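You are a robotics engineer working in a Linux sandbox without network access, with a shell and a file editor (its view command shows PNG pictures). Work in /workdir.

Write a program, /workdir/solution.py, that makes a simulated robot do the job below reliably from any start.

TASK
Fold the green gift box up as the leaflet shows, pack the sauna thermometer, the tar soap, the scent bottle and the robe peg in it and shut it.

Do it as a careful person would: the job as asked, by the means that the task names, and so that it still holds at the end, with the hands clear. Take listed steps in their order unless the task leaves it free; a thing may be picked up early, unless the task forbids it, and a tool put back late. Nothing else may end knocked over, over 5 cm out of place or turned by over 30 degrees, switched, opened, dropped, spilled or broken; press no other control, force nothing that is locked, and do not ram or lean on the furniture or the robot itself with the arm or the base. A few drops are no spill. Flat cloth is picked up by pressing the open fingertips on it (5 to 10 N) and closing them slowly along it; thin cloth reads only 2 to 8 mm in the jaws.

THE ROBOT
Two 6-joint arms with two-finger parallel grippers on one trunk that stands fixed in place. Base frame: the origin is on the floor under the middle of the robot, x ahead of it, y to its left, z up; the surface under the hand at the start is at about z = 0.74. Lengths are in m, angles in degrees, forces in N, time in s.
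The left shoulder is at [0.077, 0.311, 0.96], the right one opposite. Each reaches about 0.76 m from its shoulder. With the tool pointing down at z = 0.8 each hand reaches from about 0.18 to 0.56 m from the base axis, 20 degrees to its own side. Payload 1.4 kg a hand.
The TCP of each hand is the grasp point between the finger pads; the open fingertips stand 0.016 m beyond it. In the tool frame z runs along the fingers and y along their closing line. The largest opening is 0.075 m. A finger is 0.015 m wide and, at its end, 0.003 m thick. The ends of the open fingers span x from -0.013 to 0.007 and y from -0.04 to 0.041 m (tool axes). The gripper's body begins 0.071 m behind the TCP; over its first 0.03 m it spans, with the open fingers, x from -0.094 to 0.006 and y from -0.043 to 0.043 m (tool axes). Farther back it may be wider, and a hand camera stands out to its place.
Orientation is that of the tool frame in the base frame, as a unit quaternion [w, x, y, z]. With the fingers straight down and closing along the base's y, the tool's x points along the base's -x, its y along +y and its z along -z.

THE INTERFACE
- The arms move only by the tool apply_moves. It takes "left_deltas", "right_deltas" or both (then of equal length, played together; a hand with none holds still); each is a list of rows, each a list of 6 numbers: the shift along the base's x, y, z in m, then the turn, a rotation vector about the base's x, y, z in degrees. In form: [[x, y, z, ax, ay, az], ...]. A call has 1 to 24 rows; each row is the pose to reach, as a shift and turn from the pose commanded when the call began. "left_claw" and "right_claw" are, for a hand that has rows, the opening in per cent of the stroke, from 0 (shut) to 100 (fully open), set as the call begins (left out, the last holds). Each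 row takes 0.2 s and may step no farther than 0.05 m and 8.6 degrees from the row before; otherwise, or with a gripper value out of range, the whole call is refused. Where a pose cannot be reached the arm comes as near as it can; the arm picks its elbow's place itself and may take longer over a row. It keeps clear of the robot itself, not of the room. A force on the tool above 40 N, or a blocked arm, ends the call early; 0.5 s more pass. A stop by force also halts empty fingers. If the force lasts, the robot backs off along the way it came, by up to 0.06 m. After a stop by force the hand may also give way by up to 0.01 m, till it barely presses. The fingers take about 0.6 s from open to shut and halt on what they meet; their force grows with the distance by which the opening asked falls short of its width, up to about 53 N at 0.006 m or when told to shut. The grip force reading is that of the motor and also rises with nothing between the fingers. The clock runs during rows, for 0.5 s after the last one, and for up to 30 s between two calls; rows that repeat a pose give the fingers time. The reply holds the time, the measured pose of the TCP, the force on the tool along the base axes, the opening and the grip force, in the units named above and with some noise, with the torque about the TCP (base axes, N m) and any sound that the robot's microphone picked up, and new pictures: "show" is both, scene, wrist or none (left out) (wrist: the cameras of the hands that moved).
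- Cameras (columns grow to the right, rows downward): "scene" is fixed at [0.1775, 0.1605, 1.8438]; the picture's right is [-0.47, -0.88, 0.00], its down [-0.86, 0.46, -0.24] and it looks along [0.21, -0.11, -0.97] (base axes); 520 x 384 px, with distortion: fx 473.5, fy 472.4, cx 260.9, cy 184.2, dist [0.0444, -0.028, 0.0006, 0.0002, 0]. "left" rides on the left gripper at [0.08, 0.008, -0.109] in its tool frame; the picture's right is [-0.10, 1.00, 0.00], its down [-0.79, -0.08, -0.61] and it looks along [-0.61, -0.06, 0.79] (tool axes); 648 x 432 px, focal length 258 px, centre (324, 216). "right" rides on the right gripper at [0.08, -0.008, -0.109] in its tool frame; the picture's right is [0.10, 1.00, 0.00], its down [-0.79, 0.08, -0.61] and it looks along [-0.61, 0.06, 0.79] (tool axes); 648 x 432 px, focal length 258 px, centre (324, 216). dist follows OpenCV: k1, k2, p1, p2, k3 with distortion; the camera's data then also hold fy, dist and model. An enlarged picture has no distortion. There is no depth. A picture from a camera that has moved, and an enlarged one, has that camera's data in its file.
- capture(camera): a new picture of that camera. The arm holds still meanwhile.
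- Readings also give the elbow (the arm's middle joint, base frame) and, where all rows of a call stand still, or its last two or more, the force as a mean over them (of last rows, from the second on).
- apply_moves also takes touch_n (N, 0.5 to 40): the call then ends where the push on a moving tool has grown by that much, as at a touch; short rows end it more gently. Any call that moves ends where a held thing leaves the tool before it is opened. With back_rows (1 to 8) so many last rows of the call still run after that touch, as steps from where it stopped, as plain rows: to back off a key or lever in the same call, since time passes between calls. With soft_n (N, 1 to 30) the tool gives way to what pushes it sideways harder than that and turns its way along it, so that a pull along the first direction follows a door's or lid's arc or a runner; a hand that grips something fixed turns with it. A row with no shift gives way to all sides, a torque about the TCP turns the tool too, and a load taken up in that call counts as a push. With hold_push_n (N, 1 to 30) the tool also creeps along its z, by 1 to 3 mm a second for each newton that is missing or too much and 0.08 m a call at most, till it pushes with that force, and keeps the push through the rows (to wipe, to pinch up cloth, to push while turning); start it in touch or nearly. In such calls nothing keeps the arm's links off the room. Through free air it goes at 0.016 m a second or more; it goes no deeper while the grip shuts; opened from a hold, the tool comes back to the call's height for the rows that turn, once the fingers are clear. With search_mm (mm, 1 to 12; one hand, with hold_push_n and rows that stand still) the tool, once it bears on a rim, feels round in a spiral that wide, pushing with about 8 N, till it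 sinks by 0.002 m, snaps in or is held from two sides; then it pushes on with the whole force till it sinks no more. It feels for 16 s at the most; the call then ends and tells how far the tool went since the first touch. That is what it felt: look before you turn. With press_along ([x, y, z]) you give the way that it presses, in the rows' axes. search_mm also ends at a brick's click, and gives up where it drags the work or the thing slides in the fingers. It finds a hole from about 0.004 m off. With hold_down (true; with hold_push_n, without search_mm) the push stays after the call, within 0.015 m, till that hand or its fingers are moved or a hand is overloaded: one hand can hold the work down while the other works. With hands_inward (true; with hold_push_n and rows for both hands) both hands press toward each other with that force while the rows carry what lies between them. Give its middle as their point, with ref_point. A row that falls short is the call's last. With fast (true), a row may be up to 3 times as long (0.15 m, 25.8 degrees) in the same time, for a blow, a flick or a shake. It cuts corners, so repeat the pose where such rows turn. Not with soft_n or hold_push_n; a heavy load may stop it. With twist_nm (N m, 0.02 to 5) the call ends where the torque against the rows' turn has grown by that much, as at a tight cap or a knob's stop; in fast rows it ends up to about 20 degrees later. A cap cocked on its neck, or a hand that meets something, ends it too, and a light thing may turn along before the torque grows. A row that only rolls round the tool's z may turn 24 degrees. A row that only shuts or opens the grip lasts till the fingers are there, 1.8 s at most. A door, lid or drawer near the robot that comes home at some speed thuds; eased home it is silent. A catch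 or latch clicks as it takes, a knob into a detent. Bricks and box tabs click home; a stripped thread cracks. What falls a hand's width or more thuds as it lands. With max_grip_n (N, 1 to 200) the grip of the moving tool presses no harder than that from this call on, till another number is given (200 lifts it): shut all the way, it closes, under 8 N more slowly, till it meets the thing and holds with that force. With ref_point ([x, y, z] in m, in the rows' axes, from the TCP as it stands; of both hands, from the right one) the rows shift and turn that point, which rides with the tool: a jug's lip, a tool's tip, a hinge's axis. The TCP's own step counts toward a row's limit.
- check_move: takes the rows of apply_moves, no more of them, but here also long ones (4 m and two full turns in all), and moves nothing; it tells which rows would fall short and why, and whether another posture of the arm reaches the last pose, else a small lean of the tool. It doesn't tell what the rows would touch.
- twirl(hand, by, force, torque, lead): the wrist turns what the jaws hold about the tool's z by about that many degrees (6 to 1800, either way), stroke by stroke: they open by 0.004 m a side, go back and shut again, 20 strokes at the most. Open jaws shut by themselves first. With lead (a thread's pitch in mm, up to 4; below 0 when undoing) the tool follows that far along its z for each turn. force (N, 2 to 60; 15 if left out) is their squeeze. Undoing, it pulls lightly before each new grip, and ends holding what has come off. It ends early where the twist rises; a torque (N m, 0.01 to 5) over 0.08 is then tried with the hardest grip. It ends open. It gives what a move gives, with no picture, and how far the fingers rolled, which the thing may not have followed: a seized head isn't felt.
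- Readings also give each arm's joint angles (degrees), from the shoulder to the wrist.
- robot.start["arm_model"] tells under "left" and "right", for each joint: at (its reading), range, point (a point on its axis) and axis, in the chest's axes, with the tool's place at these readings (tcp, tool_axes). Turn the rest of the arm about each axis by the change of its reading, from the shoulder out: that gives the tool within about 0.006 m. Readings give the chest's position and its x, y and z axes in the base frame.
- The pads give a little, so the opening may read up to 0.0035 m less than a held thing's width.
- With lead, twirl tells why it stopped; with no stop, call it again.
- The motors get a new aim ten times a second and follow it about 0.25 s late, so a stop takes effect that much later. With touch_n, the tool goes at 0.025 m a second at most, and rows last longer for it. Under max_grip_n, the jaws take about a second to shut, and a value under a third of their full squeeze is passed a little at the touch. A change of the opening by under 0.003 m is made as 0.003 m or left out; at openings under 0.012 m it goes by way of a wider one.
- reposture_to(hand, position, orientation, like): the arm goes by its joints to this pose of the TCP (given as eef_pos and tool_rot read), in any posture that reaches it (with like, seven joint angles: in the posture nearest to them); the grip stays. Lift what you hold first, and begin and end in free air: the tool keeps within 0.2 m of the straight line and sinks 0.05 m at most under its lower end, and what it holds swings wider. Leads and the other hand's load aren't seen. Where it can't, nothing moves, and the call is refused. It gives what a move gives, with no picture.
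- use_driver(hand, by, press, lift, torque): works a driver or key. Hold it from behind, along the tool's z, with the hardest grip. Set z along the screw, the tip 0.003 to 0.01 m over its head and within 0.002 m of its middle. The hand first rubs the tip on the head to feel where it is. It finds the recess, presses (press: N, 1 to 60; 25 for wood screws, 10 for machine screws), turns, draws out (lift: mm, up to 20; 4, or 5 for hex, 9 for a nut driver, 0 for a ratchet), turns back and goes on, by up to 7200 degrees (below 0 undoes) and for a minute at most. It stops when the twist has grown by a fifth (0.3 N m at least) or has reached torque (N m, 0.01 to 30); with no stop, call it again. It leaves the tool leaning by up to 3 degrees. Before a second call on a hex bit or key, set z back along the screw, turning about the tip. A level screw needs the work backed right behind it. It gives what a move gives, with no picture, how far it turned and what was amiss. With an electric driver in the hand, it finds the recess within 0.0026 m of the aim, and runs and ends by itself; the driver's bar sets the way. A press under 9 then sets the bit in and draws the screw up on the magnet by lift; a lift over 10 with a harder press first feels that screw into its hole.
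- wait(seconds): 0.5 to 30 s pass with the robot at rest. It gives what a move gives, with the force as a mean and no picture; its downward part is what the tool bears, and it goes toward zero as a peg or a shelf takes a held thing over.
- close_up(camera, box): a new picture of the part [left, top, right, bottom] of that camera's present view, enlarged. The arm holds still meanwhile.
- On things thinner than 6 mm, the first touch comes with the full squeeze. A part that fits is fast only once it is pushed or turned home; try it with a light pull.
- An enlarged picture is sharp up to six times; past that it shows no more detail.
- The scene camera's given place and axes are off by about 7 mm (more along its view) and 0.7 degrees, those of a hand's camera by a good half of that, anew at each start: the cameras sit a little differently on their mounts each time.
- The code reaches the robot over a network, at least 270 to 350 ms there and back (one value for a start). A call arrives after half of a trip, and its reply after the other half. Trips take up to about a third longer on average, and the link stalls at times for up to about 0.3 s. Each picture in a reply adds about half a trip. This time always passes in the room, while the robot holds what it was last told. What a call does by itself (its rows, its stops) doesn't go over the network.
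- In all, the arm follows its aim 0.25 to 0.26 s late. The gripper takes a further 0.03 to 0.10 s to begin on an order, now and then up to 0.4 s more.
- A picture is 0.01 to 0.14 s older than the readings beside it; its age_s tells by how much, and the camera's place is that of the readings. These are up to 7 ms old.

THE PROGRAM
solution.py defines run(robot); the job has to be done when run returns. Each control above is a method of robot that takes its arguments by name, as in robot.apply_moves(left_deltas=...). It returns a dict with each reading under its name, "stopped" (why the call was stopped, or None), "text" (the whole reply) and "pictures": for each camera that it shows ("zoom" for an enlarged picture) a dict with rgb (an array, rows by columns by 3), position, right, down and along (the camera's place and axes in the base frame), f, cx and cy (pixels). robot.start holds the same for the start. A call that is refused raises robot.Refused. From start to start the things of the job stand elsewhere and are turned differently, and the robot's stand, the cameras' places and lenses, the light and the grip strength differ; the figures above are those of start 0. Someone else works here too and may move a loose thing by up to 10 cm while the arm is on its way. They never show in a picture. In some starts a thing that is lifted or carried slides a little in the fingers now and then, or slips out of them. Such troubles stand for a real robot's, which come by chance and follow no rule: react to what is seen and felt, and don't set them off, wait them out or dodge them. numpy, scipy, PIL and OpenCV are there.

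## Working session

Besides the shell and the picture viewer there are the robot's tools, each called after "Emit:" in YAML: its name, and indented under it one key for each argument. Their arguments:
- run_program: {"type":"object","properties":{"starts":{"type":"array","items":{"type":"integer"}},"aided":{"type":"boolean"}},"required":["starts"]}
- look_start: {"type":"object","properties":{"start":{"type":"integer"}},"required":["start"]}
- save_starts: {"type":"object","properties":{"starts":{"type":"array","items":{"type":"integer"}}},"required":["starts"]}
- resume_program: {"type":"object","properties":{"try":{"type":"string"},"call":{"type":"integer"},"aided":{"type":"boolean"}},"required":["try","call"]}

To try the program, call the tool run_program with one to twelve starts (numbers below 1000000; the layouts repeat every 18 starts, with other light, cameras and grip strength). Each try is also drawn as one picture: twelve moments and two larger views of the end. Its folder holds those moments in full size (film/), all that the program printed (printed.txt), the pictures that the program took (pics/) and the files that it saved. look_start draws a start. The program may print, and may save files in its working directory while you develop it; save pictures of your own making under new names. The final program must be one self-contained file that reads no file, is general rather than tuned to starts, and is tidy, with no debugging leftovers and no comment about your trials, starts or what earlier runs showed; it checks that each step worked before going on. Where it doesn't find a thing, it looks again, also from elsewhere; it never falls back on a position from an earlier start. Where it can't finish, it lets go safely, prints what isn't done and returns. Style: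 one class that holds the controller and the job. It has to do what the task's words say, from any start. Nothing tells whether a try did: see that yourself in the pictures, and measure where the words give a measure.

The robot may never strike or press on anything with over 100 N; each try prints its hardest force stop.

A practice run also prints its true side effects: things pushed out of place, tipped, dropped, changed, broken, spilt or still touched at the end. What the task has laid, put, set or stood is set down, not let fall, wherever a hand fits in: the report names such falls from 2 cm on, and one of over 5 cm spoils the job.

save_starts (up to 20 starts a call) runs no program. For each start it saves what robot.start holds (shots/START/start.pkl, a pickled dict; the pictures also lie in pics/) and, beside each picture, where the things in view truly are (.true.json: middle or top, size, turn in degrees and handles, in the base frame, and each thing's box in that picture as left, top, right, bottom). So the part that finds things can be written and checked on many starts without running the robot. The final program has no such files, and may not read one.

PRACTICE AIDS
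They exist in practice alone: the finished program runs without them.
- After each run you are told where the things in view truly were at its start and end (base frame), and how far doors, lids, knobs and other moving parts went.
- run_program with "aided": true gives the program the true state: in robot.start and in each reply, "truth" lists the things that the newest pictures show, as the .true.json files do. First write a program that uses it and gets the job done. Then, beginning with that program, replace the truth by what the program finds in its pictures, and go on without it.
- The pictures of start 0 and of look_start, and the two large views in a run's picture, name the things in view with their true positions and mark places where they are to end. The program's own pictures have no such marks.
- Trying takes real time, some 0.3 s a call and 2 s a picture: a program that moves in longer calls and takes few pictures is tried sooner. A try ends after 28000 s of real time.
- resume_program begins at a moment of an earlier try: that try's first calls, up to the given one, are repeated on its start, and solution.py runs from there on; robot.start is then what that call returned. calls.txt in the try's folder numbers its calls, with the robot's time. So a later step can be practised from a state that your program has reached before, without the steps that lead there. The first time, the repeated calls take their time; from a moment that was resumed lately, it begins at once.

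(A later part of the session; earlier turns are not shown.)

```bash
cd /workdir; ls; ls src dev tools; wc -l src/*.py; cat solution.py
```

```text
dev
pics
runs
shots
solution.py
src
start0
tools
view
dev:
__pycache__
boxmodel.py
cal1.py
cal2.py
cal3.py
cal4.py
cal_0.pkl
coll.npy
core.py
ctl.py
dry.py
ed.py
ex.py
fitcoll.py
fold1.py
gaps.py
har.py
keys.py
meas.py
mk.py
nipx.py
plat.pkl
search.py
shape.py
show.py
smk.py
sol.py
tips.py
x1.py
x_cal.py

src:
10_head.py
20_arms.py
30_see.py
35_things.py
40_handle.py
50_fold.py
60_lid.py
70_job.py
90_run.py

tools:
last.sh
lg
maps.py
montage.py
py
rect.py
sm
smk
wl
  326 src/10_head.py
  309 src/20_arms.py
  337 src/30_see.py
   74 src/35_things.py
  258 src/40_handle.py
  297 src/50_fold.py
   94 src/60_lid.py
   77 src/70_job.py
    4 src/90_run.py
 1776 total
import sys; sys.path.insert(0,'/workdir/dev')
from nipx import *
N.P.update(r0=4.5)
def run(robot): guarded(robot, N.series, cls=N)
```

```bash
cd /workdir; cat src/10_head.py src/20_arms.py
```

```text
"""Folds the green gift box as its leaflet shows, packs four things in it and shuts it.

Lengths are in m, angles in degrees, forces in N. The job is planned for a blank whose lid lies to the
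robot's right; for one that lies the other way round, the robot's readings and moves are mirrored.
The box frame has its origin on the table under the middle of the floor, y toward the lid and x toward
the robot. A hand's pose is that of the point between its fingertips.
"""
from collections import namedtuple
from contextlib import suppress
from functools import cache, partial
from itertools import chain, product, starmap
from types import SimpleNamespace

import cv2
import numpy as np
from scipy import ndimage
from scipy.optimize import least_squares

X, Y, Z = np.eye(3)
L, R = 'left', 'right'


def unit(v):
    return np.asarray(v, float) / np.linalg.norm(v)


def sincos(angle):
    return np.sin(np.radians(angle)), np.cos(np.radians(angle))


def rotation(rotvec):
    return cv2.Rodrigues(np.radians(np.asarray(rotvec, float)))[0]


def rotvec(matrix):
    return np.degrees(cv2.Rodrigues(np.ascontiguousarray(matrix[:3, :3]))[0].ravel())


def pose(turn=np.eye(3), place=(0, 0, 0)):
    frame = np.eye(4)
    frame[:3, :3], frame[:3, 3] = turn, place
    return frame


def shift(x, y, z):
    return pose(place=(x, y, z))


def about(point, axis, angle):
    turn = rotation(axis * angle)
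    return pose(turn, point - turn @ point)


def inverse(frame):
    return pose(frame[:3, :3].T, -frame[:3, :3].T @ frame[:3, 3])


def apply(frame, points):
    return np.asarray(points, float) @ frame[:3, :3].T + frame[:3, 3]


def blend(start, end, part):
    turn = rotation(rotvec(end @ inverse(start)) * part) @ start[:3, :3]
    return pose(turn, start[:3, 3] * (1 - part) + end[:3, 3] * part)


def apart(a, b):
    """The distance and the angle between two poses."""
    return np.linalg.norm(a[:3, 3] - b[:3, 3]), np.linalg.norm(rotvec(a @ inverse(b)))


def heading(vector):
    return np.degrees(np.arctan2(vector[1], vector[0]))


def on_table(x, y, yaw):
    return pose(rotation(Z * yaw), (x, y, TABLE))


def tool(place, yaw=0, tilt=0, toward=0):
    """Fingers down, turned by yaw, then tilted so that they point toward the given heading."""
    sin, cos = sincos(toward)
    return pose(rotation([sin * tilt, -cos * tilt, 0]) @ rotation(Z * yaw) @ np.diag([-1., 1, -1]), place)


def pushing(frame, force, point=None, torque=0):
    """An aim for a hand: a pose with the wrench that the hand is to exert there."""
    lever = np.zeros(3) if point is None else point - frame[:3, 3]
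    return frame, np.r_[force, np.cross(lever, force) + torque]


def lifted(frame, height):
    return shift(0, 0, height) @ frame


def to_block(points, low, high):
    """How far points lie outside a block."""
    outside = np.maximum(low - points, points - high)
    return np.linalg.norm(np.maximum(outside, 0), axis=-1) + np.minimum(outside.max(-1), 0)


def project(points):
    """Pixels of points that are given in a hand camera's frame."""
    return CENTRE + FOCAL * points[..., :2] / np.maximum(points[..., 2:], 1e-3)


def in_picture(pixels, border=2):
    return ((pixels > border) & (pixels < 2 * CENTRE - border)).all(-1)


def sample(image, pixels):
    spots = (pixels - .5).astype(np.float32).reshape(len(pixels), -1, 2)
    values = cv2.remap(image, spots, None, cv2.INTER_LINEAR, borderMode=cv2.BORDER_REPLICATE)
    return values.reshape(pixels.shape[:-1] + image.shape[2:])


def greenness(rgb):
    return (rgb[..., 1] - rgb[..., 0]) / (rgb[..., 1] + rgb[..., 0] + 12)


def warmth(rgb):
    return (rgb[..., 0] - rgb[..., 2]) / (rgb[..., 0] + rgb[..., 2] + 12)


def cells(points):
    """Row and column of the table's cells at these places."""
    return tuple(np.round((np.asarray(points)[..., :2] - GRID[0, 0, :2]) / CELL).astype(int).clip(0, [249, 399]).T)


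def blank_panels():
    """The blank's panels: parent, a point on the crease, the crease's axis and the outline."""
    def mirrored(outline):
        return [(-x, y) for x, y in outline][::-1]

    def whole(half):
        return half + mirrored(half)

    panels = {
        'floor': (None, (0, 0), X, whole([(101.5, -81.5), (101.5, 81.5)])),
        'front wall': ('floor', (0, -81.5), -X, whole([(103.6, -129.6), (103.6, -86), (101.5, -81.5)])),
        'wall top': ('front wall', (0, -129.6), -X, whole([(99.3, -136.3), (99.7, -129.6)])),
        'inner wall': ('wall top', (0, -136.3), -X,
                       whole([(39, -183), (41, -186), (72, -186), (74, -183), (96.5, -183), (99.3, -136.3)])),
        'back wall': ('floor', (0, 81.5), X, whole([(101.5, 81.5), (101.5, 129.7)])),
        'lid': ('back wall', (0, 129.7), X, whole([(97.7, 129.7), (97.7, 282.7)])),
        'flap': ('lid', (0, 282.7), X, whole([(92, 282.7), (80.5, 322.4)]))}
    for sign, end, order in ((1, 'near ', list), (-1, 'far ', mirrored)):
        panels[end + 'side'] = ('floor', (101.5 * sign, 0), -Y * sign,
                                order([(101.5, -79), (150, -79), (150, 79), (101.5, 79)]))
        panels[end + 'front ear'] = (end + 'side', (0, -78.2), -X, order(
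            [(105.2, -138.6), (138.4, -138.6), (148.2, -119.5), (148.2, -79), (105.2, -79)]))
        panels[end + 'back ear'] = (end + 'side', (0, 78.2), X, order(
            [(105, 79), (148.2, 79), (148.2, 114.5), (138, 133.7), (105, 133.7)]))
        panels[end + 'wing'] = ('lid', (97.2 * sign, 0), -Y * sign, order(
            [(97.7, 136.3), (105, 137.5), (113, 142.5), (121, 151), (129, 163.5), (137.2, 179.5),
             (137.2, 261), (97.7, 276)]))
    return {name: SimpleNamespace(parent=parent, pivot=np.r_[np.divide(pivot, 1000), CARD / 2], axis=axis,
                                  outline=np.divide(outline, 1000))
            for name, (parent, pivot, axis, outline) in panels.items()}


def panel_frames(angles):
    """Where each panel lies in the box frame with its creases folded by the given angles."""
    frames = {None: np.eye(4)}
    for name, panel in PANELS.items():
        frames[name] = frames[panel.parent] @ about(panel.pivot, panel.axis, angles.get(name, 0))
    return frames


def panel_rims():
    """Points along every panel's outline: the panel's number, the place and the direction."""
    rims = []
    for number, panel in enumerate(PANELS.values()):
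        for start, end in zip(panel.outline, np.roll(panel.outline, -1, 0)):
            count = max(1, int(np.linalg.norm(end - start) / .003))
            rims += [(number, np.r_[start + (end - start) * (index + .5) / count, 0], np.r_[unit(end - start), 0])
                     for index in range(count)]
    return map(np.array, zip(*rims))


def panel_polygons():
    """Each panel's face, and the quadrangles of its cut edges."""
    polygons = []
    for name, panel in PANELS.items():
        face = np.pad(panel.outline, ((0, 0), (0, 1)))
        edges = np.stack([face, np.roll(face, -1, 0)], 1)
        for other in PANELS.values():
            if other is panel or other.parent == name:
                edges = edges[np.abs(np.cross(edges - other.pivot, other.axis)[..., 2]).max(1) > .001]
        polygons.append((face, np.concatenate([edges, edges[:, ::-1] + Z * CARD], 1)))
    return polygons


def tones(rgb):
    """Lightness and two hues, weighted for matching."""
    return np.stack([np.log(rgb.mean(-1) + 20), 4 * greenness(rgb), 2 * warmth(rgb)], -1).astype(np.float32)


def thing(width, grip, parts):
    """A thing: the width and the spot (x, z) where it is gripped, and its looks from above.

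    Each part is a shape (2: round, 12: square), its middle, its size and its height in mm, and a colour.
    """
    half = np.max([np.abs(middle) + np.divide(size, 2) for _, middle, size, _, _ in parts], 0)
    spots = np.stack(np.meshgrid(np.arange(140), np.arange(140)), -1) - 69.5
    heights, image = np.zeros((140, 140)), np.full((140, 140, 3), WOOD, np.float32)
    for power, middle, size, height, colour in parts:
        inside = (((spots - middle) * 2 / size) ** power).sum(-1) < 1
        heights[inside], image[inside] = height, colour
    gaps, nearest = ndimage.distance_transform_edt(heights == 0, return_indices=True)
    image *= 1 - .25 * (np.exp(-gaps / 6) * (gaps > 0))[..., None]
    points = (np.arange(450)[:, None] * [.754878, .56984] % 1 * 2 - 1) * (half + 8)
    own = tuple((points[:, ::-1] + 70).astype(int).T)
    nearest = tuple(index[own] for index in nearest)
    return SimpleNamespace(width=width, grip=np.array([grip[0], 0, grip[1]]), radius=np.linalg.norm(half) / 1000,
                           top=heights.max() / 1000, round=half[0] == half[1], image=image,
                           points=np.c_[points, heights[nearest]] / 1000, outward=spots[own] - spots[nearest])


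def hand_spheres():
    """Spheres (x, y, z, radius) that cover an open gripper and its camera."""
    fingers = [(x, side * (.0375 + radius), -depth, radius) for side in (1, -1)
               for depth, radius in ((.004, .002), (.02, .004), (.04, .008), (.06, .012))
               for x in np.linspace(.006 - radius, radius - .007 - 1.2 * depth, 2 + int(depth / .02))]
    body = [(x, y, -.095, .018) for x in np.linspace(-.085, -.012, 4) for y in np.linspace(-.042, .042, 4)]
    wrist = [(-.044, 0, z, .034) for z in (-.13, -.155, -.18)]
    camera = [(.085, y, -.13, .022) for y in (-.012, .012)] + [(x, 0, -.15, .012) for x in (0, .025, .05)]
    return np.array(fingers + body + wrist + camera)


TABLE = 0.74
CARD = 0.003
WOOD = (160, 143, 118)
PANELS = blank_panels()
RIM_PANEL, RIM, RIM_WAY = panel_rims()
POLYGONS = panel_polygons()

THINGS = {
    'sauna thermometer': thing(.052, (.006, .003), [(12, (0, 0), (98, 52), 14, (165, 137, 115)),
                                                    (2, (-35, 0), (7, 7), 14, (70, 55, 45)),
                                                    (2, (15, 0), (47, 47), 23, (165, 140, 75)),
                                                    (2, (15, 0), (42, 42), 24, (222, 222, 220))]),
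    'tar soap': thing(.045, (0, .007), [(12, (0, 0), (70, 45), 24, (215, 200, 160)),
                                        (12, (0, 8), (56, 15), 24, (135, 125, 100)),
                                        (12, (0, -14.5), (68, 14), 24, (60, 47, 42)),
                                        (12, (0, -14), (20, 8), 24, (135, 125, 112))]),
    'scent bottle': thing(.032, (-.007, .006), [(12, (33, 0), (21, 20), 17, (55, 54, 54)),
                                                (12, (-11, 0), (65, 32), 24, (85, 50, 35)),
                                                (12, (-11.5, 0), (45, 25), 24, (205, 210, 205))]),
    'robe peg': thing(.028, (0, .016), [(2, (0, 0), (42, 42), 7, (78, 60, 50)),
                                        (2, (0, 0), (28, 28), 29, (90, 70, 58))])}

STROKE = 0.075
TIP = shift(0, 0, .016)
APEX = np.array([.0063, .0018, .0152])
SPHERES = hand_spheres()
MIRROR = np.diag([1., -1, 1, 1])
MOUNT = {L: pose(rotation([-28.43, -31.37, 91.74]), (.08, .008, -.1092))}
MOUNT[R] = MIRROR @ MOUNT[L] @ np.diag([-1., 1, 1, 1])
FOCAL, CENTRE = 257.6, np.array([324., 216.])
SIDE, OTHER = {L: 1, R: -1}, {L: R, R: L}
PLATFORM = np.array([[-.2, -.44, .8], [.16, .44, .85]])
SHOULDER = {hand: np.array([.06, .3 * side, TABLE]) for hand, side in SIDE.items()}

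# The joints: which readings they are, their give in degrees per N m (motor, and gears beyond the
# reading), their friction band and play, and their droop, in degrees.
JOINTS = [0, 1, 3, 4, 5, 6]
MOTOR_GIVE = np.degrees(1 / np.array([80, 80, 80, 10, 10, 10]))
GEAR_GIVE = np.array([.02, .02, .02, .7, .7, .7])
BAND = np.array([.25, .85, .45, .42, .45, .42])
PLAY = np.array([.15, .06, .04, .04, .07, .05])
DROOP = np.array([0, .15, 0, 0, 0, 0])

# The leaflet as a block in its own frame (x through its thickness, y along its foot, z up its face), how
# far it leans back, and what it shows in rows across its face: the height, the colour and the places.
LEAFLET = np.array([[0, -.21, 0], [.1, .21, .3]])
LEAFLET_LEAN = pose(rotation(Y * 28))
LEAFLET_ROWS = [((-.006, 0), 'table', np.linspace(-.2, .2, 14)), ((0, .006), 'white', np.linspace(-.2, .2, 14)),
                ((0, .02), 'white', (-.204, -.19, .19, .204)), ((0, .02), 'table', (-.23, -.216, .216, .23)),
                ((0, .045), 'green', (-.11, -.1, .1, .11)), ((0, .13), 'green', (-.157, -.052, .052, .157)),
                ((0, .21), 'green', (-.157, -.052, .052, .157)), ((0, .1), 'white', (-.204, -.1, 0, .1, .204))]

# The table from above: the cell size and each cell's place.
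CELL = 0.004
GRID = np.stack(np.broadcast_arrays(np.arange(-.1, .9, CELL)[:, None], np.arange(-.8, .8, CELL), TABLE), -1)

# For each ear, the hand that folds it and that hand's pose on the way (ear's angle, yaw, tilt, toward).
EARS = {'near front ear': (L, [(-40, 50, 0, 0), (0, 66, 12, 0), (60, 70, 12, -50), (120, 70, 5, -90)]),
        'far front ear': (L, [(0, 20, 8, -50), (45, 50, 8, -70), (90, 80, 10, -60), (150, 85, 15, 0)]),
        'near back ear': (R, [(-40, -50, 0, 0), (0, -62, 12, 0), (60, -66, 12, 50), (120, -66, 5, 90)]),
        'far back ear': (R, [(0, -20, 8, 50), (45, -50, 8, 70), (90, -72, 10, 60), (150, -72, 15, 0)])}

# Where the box best lies for each part of the job (x, y, yaw), and how it is folded then.
FRONT = ('front wall', 'wall top', 'inner wall')
CHAINS = (FRONT, FRONT[1:], ('back wall', 'lid'))
SIDES_UP = {'near side': 92, 'far side': 92}
TRAY = {**SIDES_UP, **dict.fromkeys([*FRONT, *EARS], 90)}
STATIONS = {'far side': ((.371, .029, 185), {}),
            'near side': ((.379, .046, 173), {'far side': 94, 'far front ear': -40, 'far back ear': -40}),
            'far ears': ((.38, .005, 180), {**SIDES_UP, **dict.fromkeys(EARS, -40)}),
            'near ears': ((.38, .005, 180), {**TRAY, **dict.fromkeys(FRONT, 0)}),
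            'far wing': ((.35, .2, 180), TRAY),
            'near wing': ((.38, .23, 175), {**TRAY, 'far wing': 96}),
            'lid': ((.35, 0, 180), {**TRAY, 'far wing': 96, 'near wing': 96})}

# How each outer panel is folded: the station; the least and the wished angle at rest; the hand that nips it
# and the one that sweeps it over, each with its spot along the crease, its outer finger and its lean; that
# hand's first and last roll and its last push; and the other hand's spot, pose (yaw, tilt, toward) and force.
Edge = namedtuple('Edge', 'station rest nip sweep rolls push spot hold force')
EDGES = {
    'far side': Edge('far side', (84, 95), (L, -.045, 1, 0), (L, -.045, 1, -17), (8, 0), 17,
                     (.02, .018), (-55, 33, 80), 20),
    'near side': Edge('near side', (84, 95), (R, .03, 1, 6), (L, -.01, -1, 10), (8, 22), 17,
                      (-.04, .02), (40, 33, 95), 20),
    'far wing': Edge('far wing', (93, 99), (L, .2, 1, -8), (L, .198, 1, -17), (8, 0), 6,
                     (.019, .258), (-62, 27, 80), 20),
    'near wing': Edge('near wing', (93, 97), (R, .2, 1, 6), (L, .195, -1, 20), (8, 22), 6,
                      (-.015, .26), (-10, 35, 78), 18),
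< truncated lines 319-355 >
... L) if mirrored else (L, R)):
            model = start['arm_model'][name]
            points = apply(chest, np.array(model['point'])[JOINTS])
            axes = np.array([unit(chest[:3, :3] @ model['axis'][j]) for j in JOINTS]) * self.flip[1, 1]
            twists = np.zeros((6, 4, 4))
            twists[:, :3, :3] = np.cross(np.eye(3), axes[:, None])
            twists[:, :3, 3] = np.cross(points, axes)
            left, _, right = np.linalg.svd(np.array(model['tool_axes']).T)
            self.arms[hand] = arm = SimpleNamespace(
                name=name, points=points, axes=axes, twists=twists, zero=np.array(model['at'])[JOINTS],
                limits=np.array(model['range'])[JOINTS], offset=np.zeros(6), base=np.eye(4), mount=MOUNT[hand],
                tcp=chest @ pose(left @ right, model['tcp']) @ self.flip,
                white=start['pictures'][name]['rgb'][350:420, 240:400].mean((0, 1)))
            arm.home = arm.zero
            arm.home = self.solve(hand, tool([.33, .25 * SIDE[hand], .88]))
        self.take_reply(self.reply)
        self.restart()

    def chain(self, hand, joints):
        """The TCP's pose, and each joint's place and axis, at these joint angles."""
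        arm = self.arms[hand]
        sin, cos = sincos((joints - arm.zero)[:, None, None])
        frames = [np.eye(4)]
        for step in np.eye(4) + sin * arm.twists + (1 - cos) * arm.twists @ arm.twists:
            frames.append(frames[-1] @ step)
        frames = np.array(frames)
        points = (frames[1:, :3, :3] @ arm.points[..., None])[..., 0] + frames[1:, :3, 3]
        return frames[6] @ arm.tcp, points, (frames[1:, :3, :3] @ arm.axes[..., None])[..., 0]

    def forward(self, hand, joints):
        return self.arms[hand].base @ self.chain(hand, joints)[0] @ TIP

    def solve(self, hand, goal, joints=None, spare=2, give=12):
        """The joint angles that bring the hand to a pose, or None; at a joint's limit it may be turned off by give."""
        arm = self.arms[hand]
        goal = inverse(arm.base) @ goal
        joints = arm.home if joints is None else joints
        low, high = (arm.limits + arm.offset[:, None] + [spare, -spare]).T
        for _ in range(40):
            tcp, points, axes = self.chain(hand, joints)
            tip = tcp @ TIP
            error = np.r_[goal[:3, 3] - tip[:3, 3], .04 * np.radians(rotvec(goal @ inverse(tip)))]
            slopes = np.c_[np.cross(axes, tip[:3, 3] - points), .04 * axes]
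            slopes *= np.where(slopes @ error > 0, joints < high, joints > low)[:, None]
            step = np.degrees(np.linalg.solve(slopes @ slopes.T + 5e-5 * np.eye(6), slopes @ error))
            if np.abs(step).max() < .005:
                break
            joints = np.clip(joints + step * min(1, 20 / np.abs(step).max()), low, high)
        return joints if (np.array(apart(tip, goal)) < (.002, give + .1)).all() else None

    def loads(self, hand, joints, wrench):
        """The joints' torques under a wrench at the fingertips, and how far the hand's weight bends them."""
        tcp, points, axes = self.chain(hand, joints)
        torques = np.cross(axes, (tcp @ TIP)[:3, 3] - points) @ wrench[:3] + axes @ wrench[3:]
        lever = points[4] + apply(tcp, [-.044, 0, -.1]) - 2 * points[3]
        return torques, np.eye(6)[3] * GEAR_GIVE[3] * (axes[3] @ np.cross(lever, -6.87 * Z))

    def ahead(self, hand, joints, wrench, lean=0):
        """The joint angles to ask for, so that the soft arm comes to the given ones and exerts the wrench."""
        torques, sag = self.loads(hand, joints, wrench)
        return joints - self.arms[hand].offset + torques * (MOTOR_GIVE + GEAR_GIVE) + (BAND + PLAY) * lean - sag - DROOP

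    def command(self, hand, *aim):
        return self.chain(hand, self.ahead(hand, *aim))[0]

    def posture(self, hand):
        """The joint angles as read, less their give, and the pose's small rest beyond the model."""
        arm = self.arms[hand]
        torques, sag = self.loads(hand, arm.read_joints, arm.wrench)
        joints = arm.read_joints + sag - PLAY * arm.lean - GEAR_GIVE * torques
        return joints, inverse(self.chain(hand, arm.read_joints)[0]) @ arm.read

    def placed(self, hand, posture):
        """Where the TCP truly is in a posture."""
        arm = self.arms[hand]
        return arm.base @ self.chain(hand, posture[0] + arm.offset)[0] @ posture[1]

    def tip(self, hand):
        return self.placed(hand, self.posture(hand)) @ TIP

    def goal(self, hand):
        return self.forward(hand, self.arms[hand].joints)

    def body(self, hand, joints):
        """Spheres that cover the hand and the forearm."""
        tcp, points, _ = self.chain(hand, joints)
        links = np.r_[np.linspace(points[4], points[3], 3), np.linspace(points[3], points[2], 6)[1:]]
        return np.r_[np.c_[apply(tcp @ TIP, SPHERES[:, :3]), SPHERES[:, 3]], np.c_[links, np.full(8, .036)]]

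    def off_platform(self, hand, joints):
        spheres = self.body(hand, joints)
        return (to_block(spheres[:, :3], *PLATFORM) - spheres[:, 3]).min()

    def off_leaflet(self, spheres):
        if self.leaflet is None:
            return 1
        return (to_block(apply(inverse(self.leaflet), spheres[:, :3]), *LEAFLET) - spheres[:, 3]).min()

    def clearance(self, hand, joints):
        return min(self.off_platform(hand, joints), self.off_leaflet(self.body(hand, joints)))

    def reaches(self, hand, goal, room=.012):
        joints = self.solve(hand, goal, spare=5, give=0)
        return joints is not None and joints[2] < 152 and self.clearance(hand, joints) > room

    # ------------------------------------------------------------------ moving

    def take_reply(self, reply):
        self.reply = reply
        self.clicks += reply.get('text', '').count('click')
        for arm in self.arms.values():
            real, *vector = unit(reply[arm.name + '_tool_rot'])
            turn = rotation(unit(vector) * 2 * heading([real, np.linalg.norm(vector)]))
            arm.read = self.flip @ pose(turn, reply[arm.name + '_eef_pos']) @ self.flip
            arm.read_joints = np.array(reply[arm.name + '_joint angles'])[JOINTS]
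            arm.width = reply[arm.name + '_grip_width']

    def restart(self):
        """Takes the measured poses for the commanded ones, as the robot does after a stop."""
        for hand, arm in self.arms.items():
            arm.asked, arm.wrench, arm.lean = arm.read, np.zeros(6), np.zeros(6)
            arm.joints = self.posture(hand)[0] + arm.offset

    def anchor(self, hand):
        """Makes the commanded pose known again by asking for it outright."""
        arm = self.arms[hand]
        asked = self.command(hand, arm.joints, np.zeros(6), arm.lean)
        real = self.flip @ asked @ self.flip
        turn = rotvec(real)
        sin, cos = sincos(np.linalg.norm(turn) / 2)
        try:
            self.take_reply(self.robot.reposture_to(
                hand=arm.name, position=real[:3, 3].tolist(), orientation=[cos, *(sin * unit(turn)).tolist()],
                like=self.reply[arm.name + '_joint angles']))
            arm.asked = asked
        except self.robot.Refused:
            pass

    def deltas(self, hand, frames):
        arm = self.arms[hand]
        first = self.flip @ arm.asked @ self.flip
        rows = [self.flip @ frame @ self.flip for frame in frames]
        return [np.r_[row[:3, 3] - first[:3, 3], rotvec(row @ inverse(first))].tolist() for row in rows]

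    def move(self, ways, jaws=None, grip=None, step=.015, turn=6, ramp=6, hold=0, by_joints=False):
        """Moves hands together through their lists of aims, each a pose or a pose with a wrench.

        jaws gives the openings and grip the squeeze. A row is at most step long, turns by turn and
        changes the force by ramp; hold rows stand still at the end.
        """
        paths = {hand: [(self.arms[hand].joints, self.arms[hand].wrench)] for hand in ways}
        for index in range(max(map(len, ways.values()))):
            legs, count = {}, 1
            for hand, way in ways.items():
                aim = way[min(index, len(way) - 1)]
                end, wrench = aim if isinstance(aim, tuple) else (aim, np.zeros(6))
                joints, before = paths[hand][-1]
                start = self.forward(hand, joints)
                distance, angle = apart(start, end)
                count = max(count, distance / step, angle / turn, np.linalg.norm(wrench - before) / ramp)
                legs[hand] = joints, start, end, before, wrench
            count = int(np.ceil(count - .01))
            for hand, (first, start, end, before, wrench) in legs.items():
                last = self.solve(hand, end) if by_joints else first
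                for part in np.arange(1, count + 1) / count:
                    if not by_joints:
                        last = self.solve(hand, blend(start, end, part), last)
                    if last is None:
                        raise RuntimeError(f'a pose is out of the {self.arms[hand].name} hand\'s reach')
                    joints = first + (last - first) * part if by_joints else last
                    paths[hand].append((joints, before + (wrench - before) * part))
        options = {self.arms[hand].name + '_claw': float(np.clip(100 * width / STROKE, 0, 100))
                   for hand, width in (jaws or {}).items()}
        if grip:
            options['max_grip_n'] = grip
        self.send({hand: path[1:] + path[-1:] * hold for hand, path in paths.items()}, options)

    def send(self, paths, options):
        rows = {hand: [self.arms[hand].asked] for hand in paths}
        for points in zip(*paths.values()):
            ahead = {}
            for hand, (joints, wrench) in zip(paths, points):
                arm = self.arms[hand]
                arm.lean = np.clip(arm.lean + (joints - arm.joints) / .25, -1, 1)
                arm.joints, arm.wrench = joints, wrench
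                ahead[hand] = self.command(hand, joints, wrench, arm.lean)
            count = 1 + int(np.max([np.divide(apart(rows[hand][-1], ahead[hand]), (.048, 8.3)) for hand in rows]))
            for hand, row in rows.items():
                row += [blend(row[-1], ahead[hand], part / count) for part in range(1, count + 1)]
        total = len(rows[hand]) - 1
        for part in np.array_split(np.arange(total) + 1, -(-total // 24)):
            for hand, row in rows.items():
                arm = self.arms[hand]
                options[arm.name + '_deltas'] = self.deltas(hand, [row[index] for index in part])
                arm.asked = row[part[-1]]
            self.take_reply(self.robot.apply_moves(**options))
            if self.reply['stopped'] or 'out of reach' in self.reply['text']:
                self.restart()
                raise RuntimeError(self.reply['stopped'] or 'a hand fell short of its pose')

    def go(self, hand, *aims, jaw=None, **options):
        self.move({hand: aims}, None if jaw is None else {hand: jaw}, **options)

    def raised(self, hand, frame, height):
        """The pose lifted to this height over the table, or as far toward it as the arm reaches."""
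        for part in (1, .7, .4):
            higher = lifted(frame, max(0, TABLE + height - frame[2, 3]) * part)
            if self.solve(hand, higher) is not None:
                return higher
        return frame

    def route(self, hand, goal, height, aside):
        """Poses that lead a hand to its goal at a height, clear of the leaflet and the platform."""
        way = [self.raised(hand, end, height) for end in (self.goal(hand), goal)]
        first, last = (self.solve(hand, end) for end in way)
        if first is None or last is None:
            raise RuntimeError(f'a pose is out of the {self.arms[hand].name} hand\'s reach')
        room = min(.03, self.clearance(hand, first), self.clearance(hand, last)) - .004
        for joints in np.linspace(first, last, 6)[1:-1]:
            stop = self.raised(hand, shift(0, aside * SIDE[hand], 0) @ self.forward(hand, joints), height)
            inward = unit((SHOULDER[hand] - stop[:3, 3]) * [1, 1, 0])
            detours = (shift(*inward * far) @ stop for far in (0, .02, -.02, .04, -.04, .06, .08, .1, .13, .16))
            way.insert(-1, next((detour for detour in detours if self.reaches(hand, detour, room)), stop))
        return way + [goal]

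    def between(self, *poses):
        """The gap between the left and the right arm at these poses."""
        joints = list(map(self.solve, SIDE, poses))
        if any(part is None for part in joints):
            return 0
        left, right = map(self.body, SIDE, joints)
        return (np.linalg.norm(left[:, None, :3] - right[:, :3], axis=2) - left[:, 3:] - right[:, 3]).min()

    def travel(self, goals, jaws=None, height=.09, **options):
        """Takes hands to their poses over everything that lies on the table, and round each other."""
        for aside in (0, .025, .05):
            routes = {hand: self.route(hand, goal, height, aside) for hand, goal in goals.items()}
            if len(routes) < 2 or min(map(self.between, routes[L][1:-2], routes[R][1:-2])) > .025:
                break
        self.move(routes, jaws, **{'grip': 200, 'step': .04, 'turn': 7.5, 'by_joints': True, **options})

    @staticmethod
    def rest(hand):
        return tool([.3, .42 * SIDE[hand], .93])

    def park(self, *hands):
        self.travel({hand: self.rest(hand) for hand in hands})

    def let_go(self):
        """Opens both hands a little, draws them back and makes their poses known again."""
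        for opening in (.02, 0, 0):
            free = []
            for hand, arm in self.arms.items():
                with suppress(RuntimeError):
                    self.go(hand, self.goal(hand), jaw=arm.width + opening, grip=200, hold=1)
                with suppress(RuntimeError):
                    back = self.goal(hand) @ shift(0, 0, -.03)
                    self.go(hand, back, self.raised(hand, back, .11), step=.02)
                    free.append(hand)
            if len(free) == 2:
                with suppress(RuntimeError):
                    for hand in free:
                        self.anchor(hand)
                    return self.park(L, R)

    def wait(self, seconds):
        self.take_reply(self.robot.wait(seconds=seconds))

    def photo(self, hand):
        """A picture from a hand's camera, white-balanced on the grey gripper."""
        arm = self.arms[hand]
        rgb = self.straightened(hand, self.robot.capture(camera=arm.name)['pictures'][arm.name])
        return SimpleNamespace(hand=hand, rgb=rgb, posture=self.posture(hand), width=arm.width)

    def straightened(self, hand, picture):
        white = self.arms[hand].white
        rgb = picture['rgb'] * (white[1] / white)
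        return np.ascontiguousarray(rgb[:, ::-1] if self.mirrored else rgb, np.float32)

    def camera(self, photo):
        return self.placed(photo.hand, photo.posture) @ self.arms[photo.hand].mount
```

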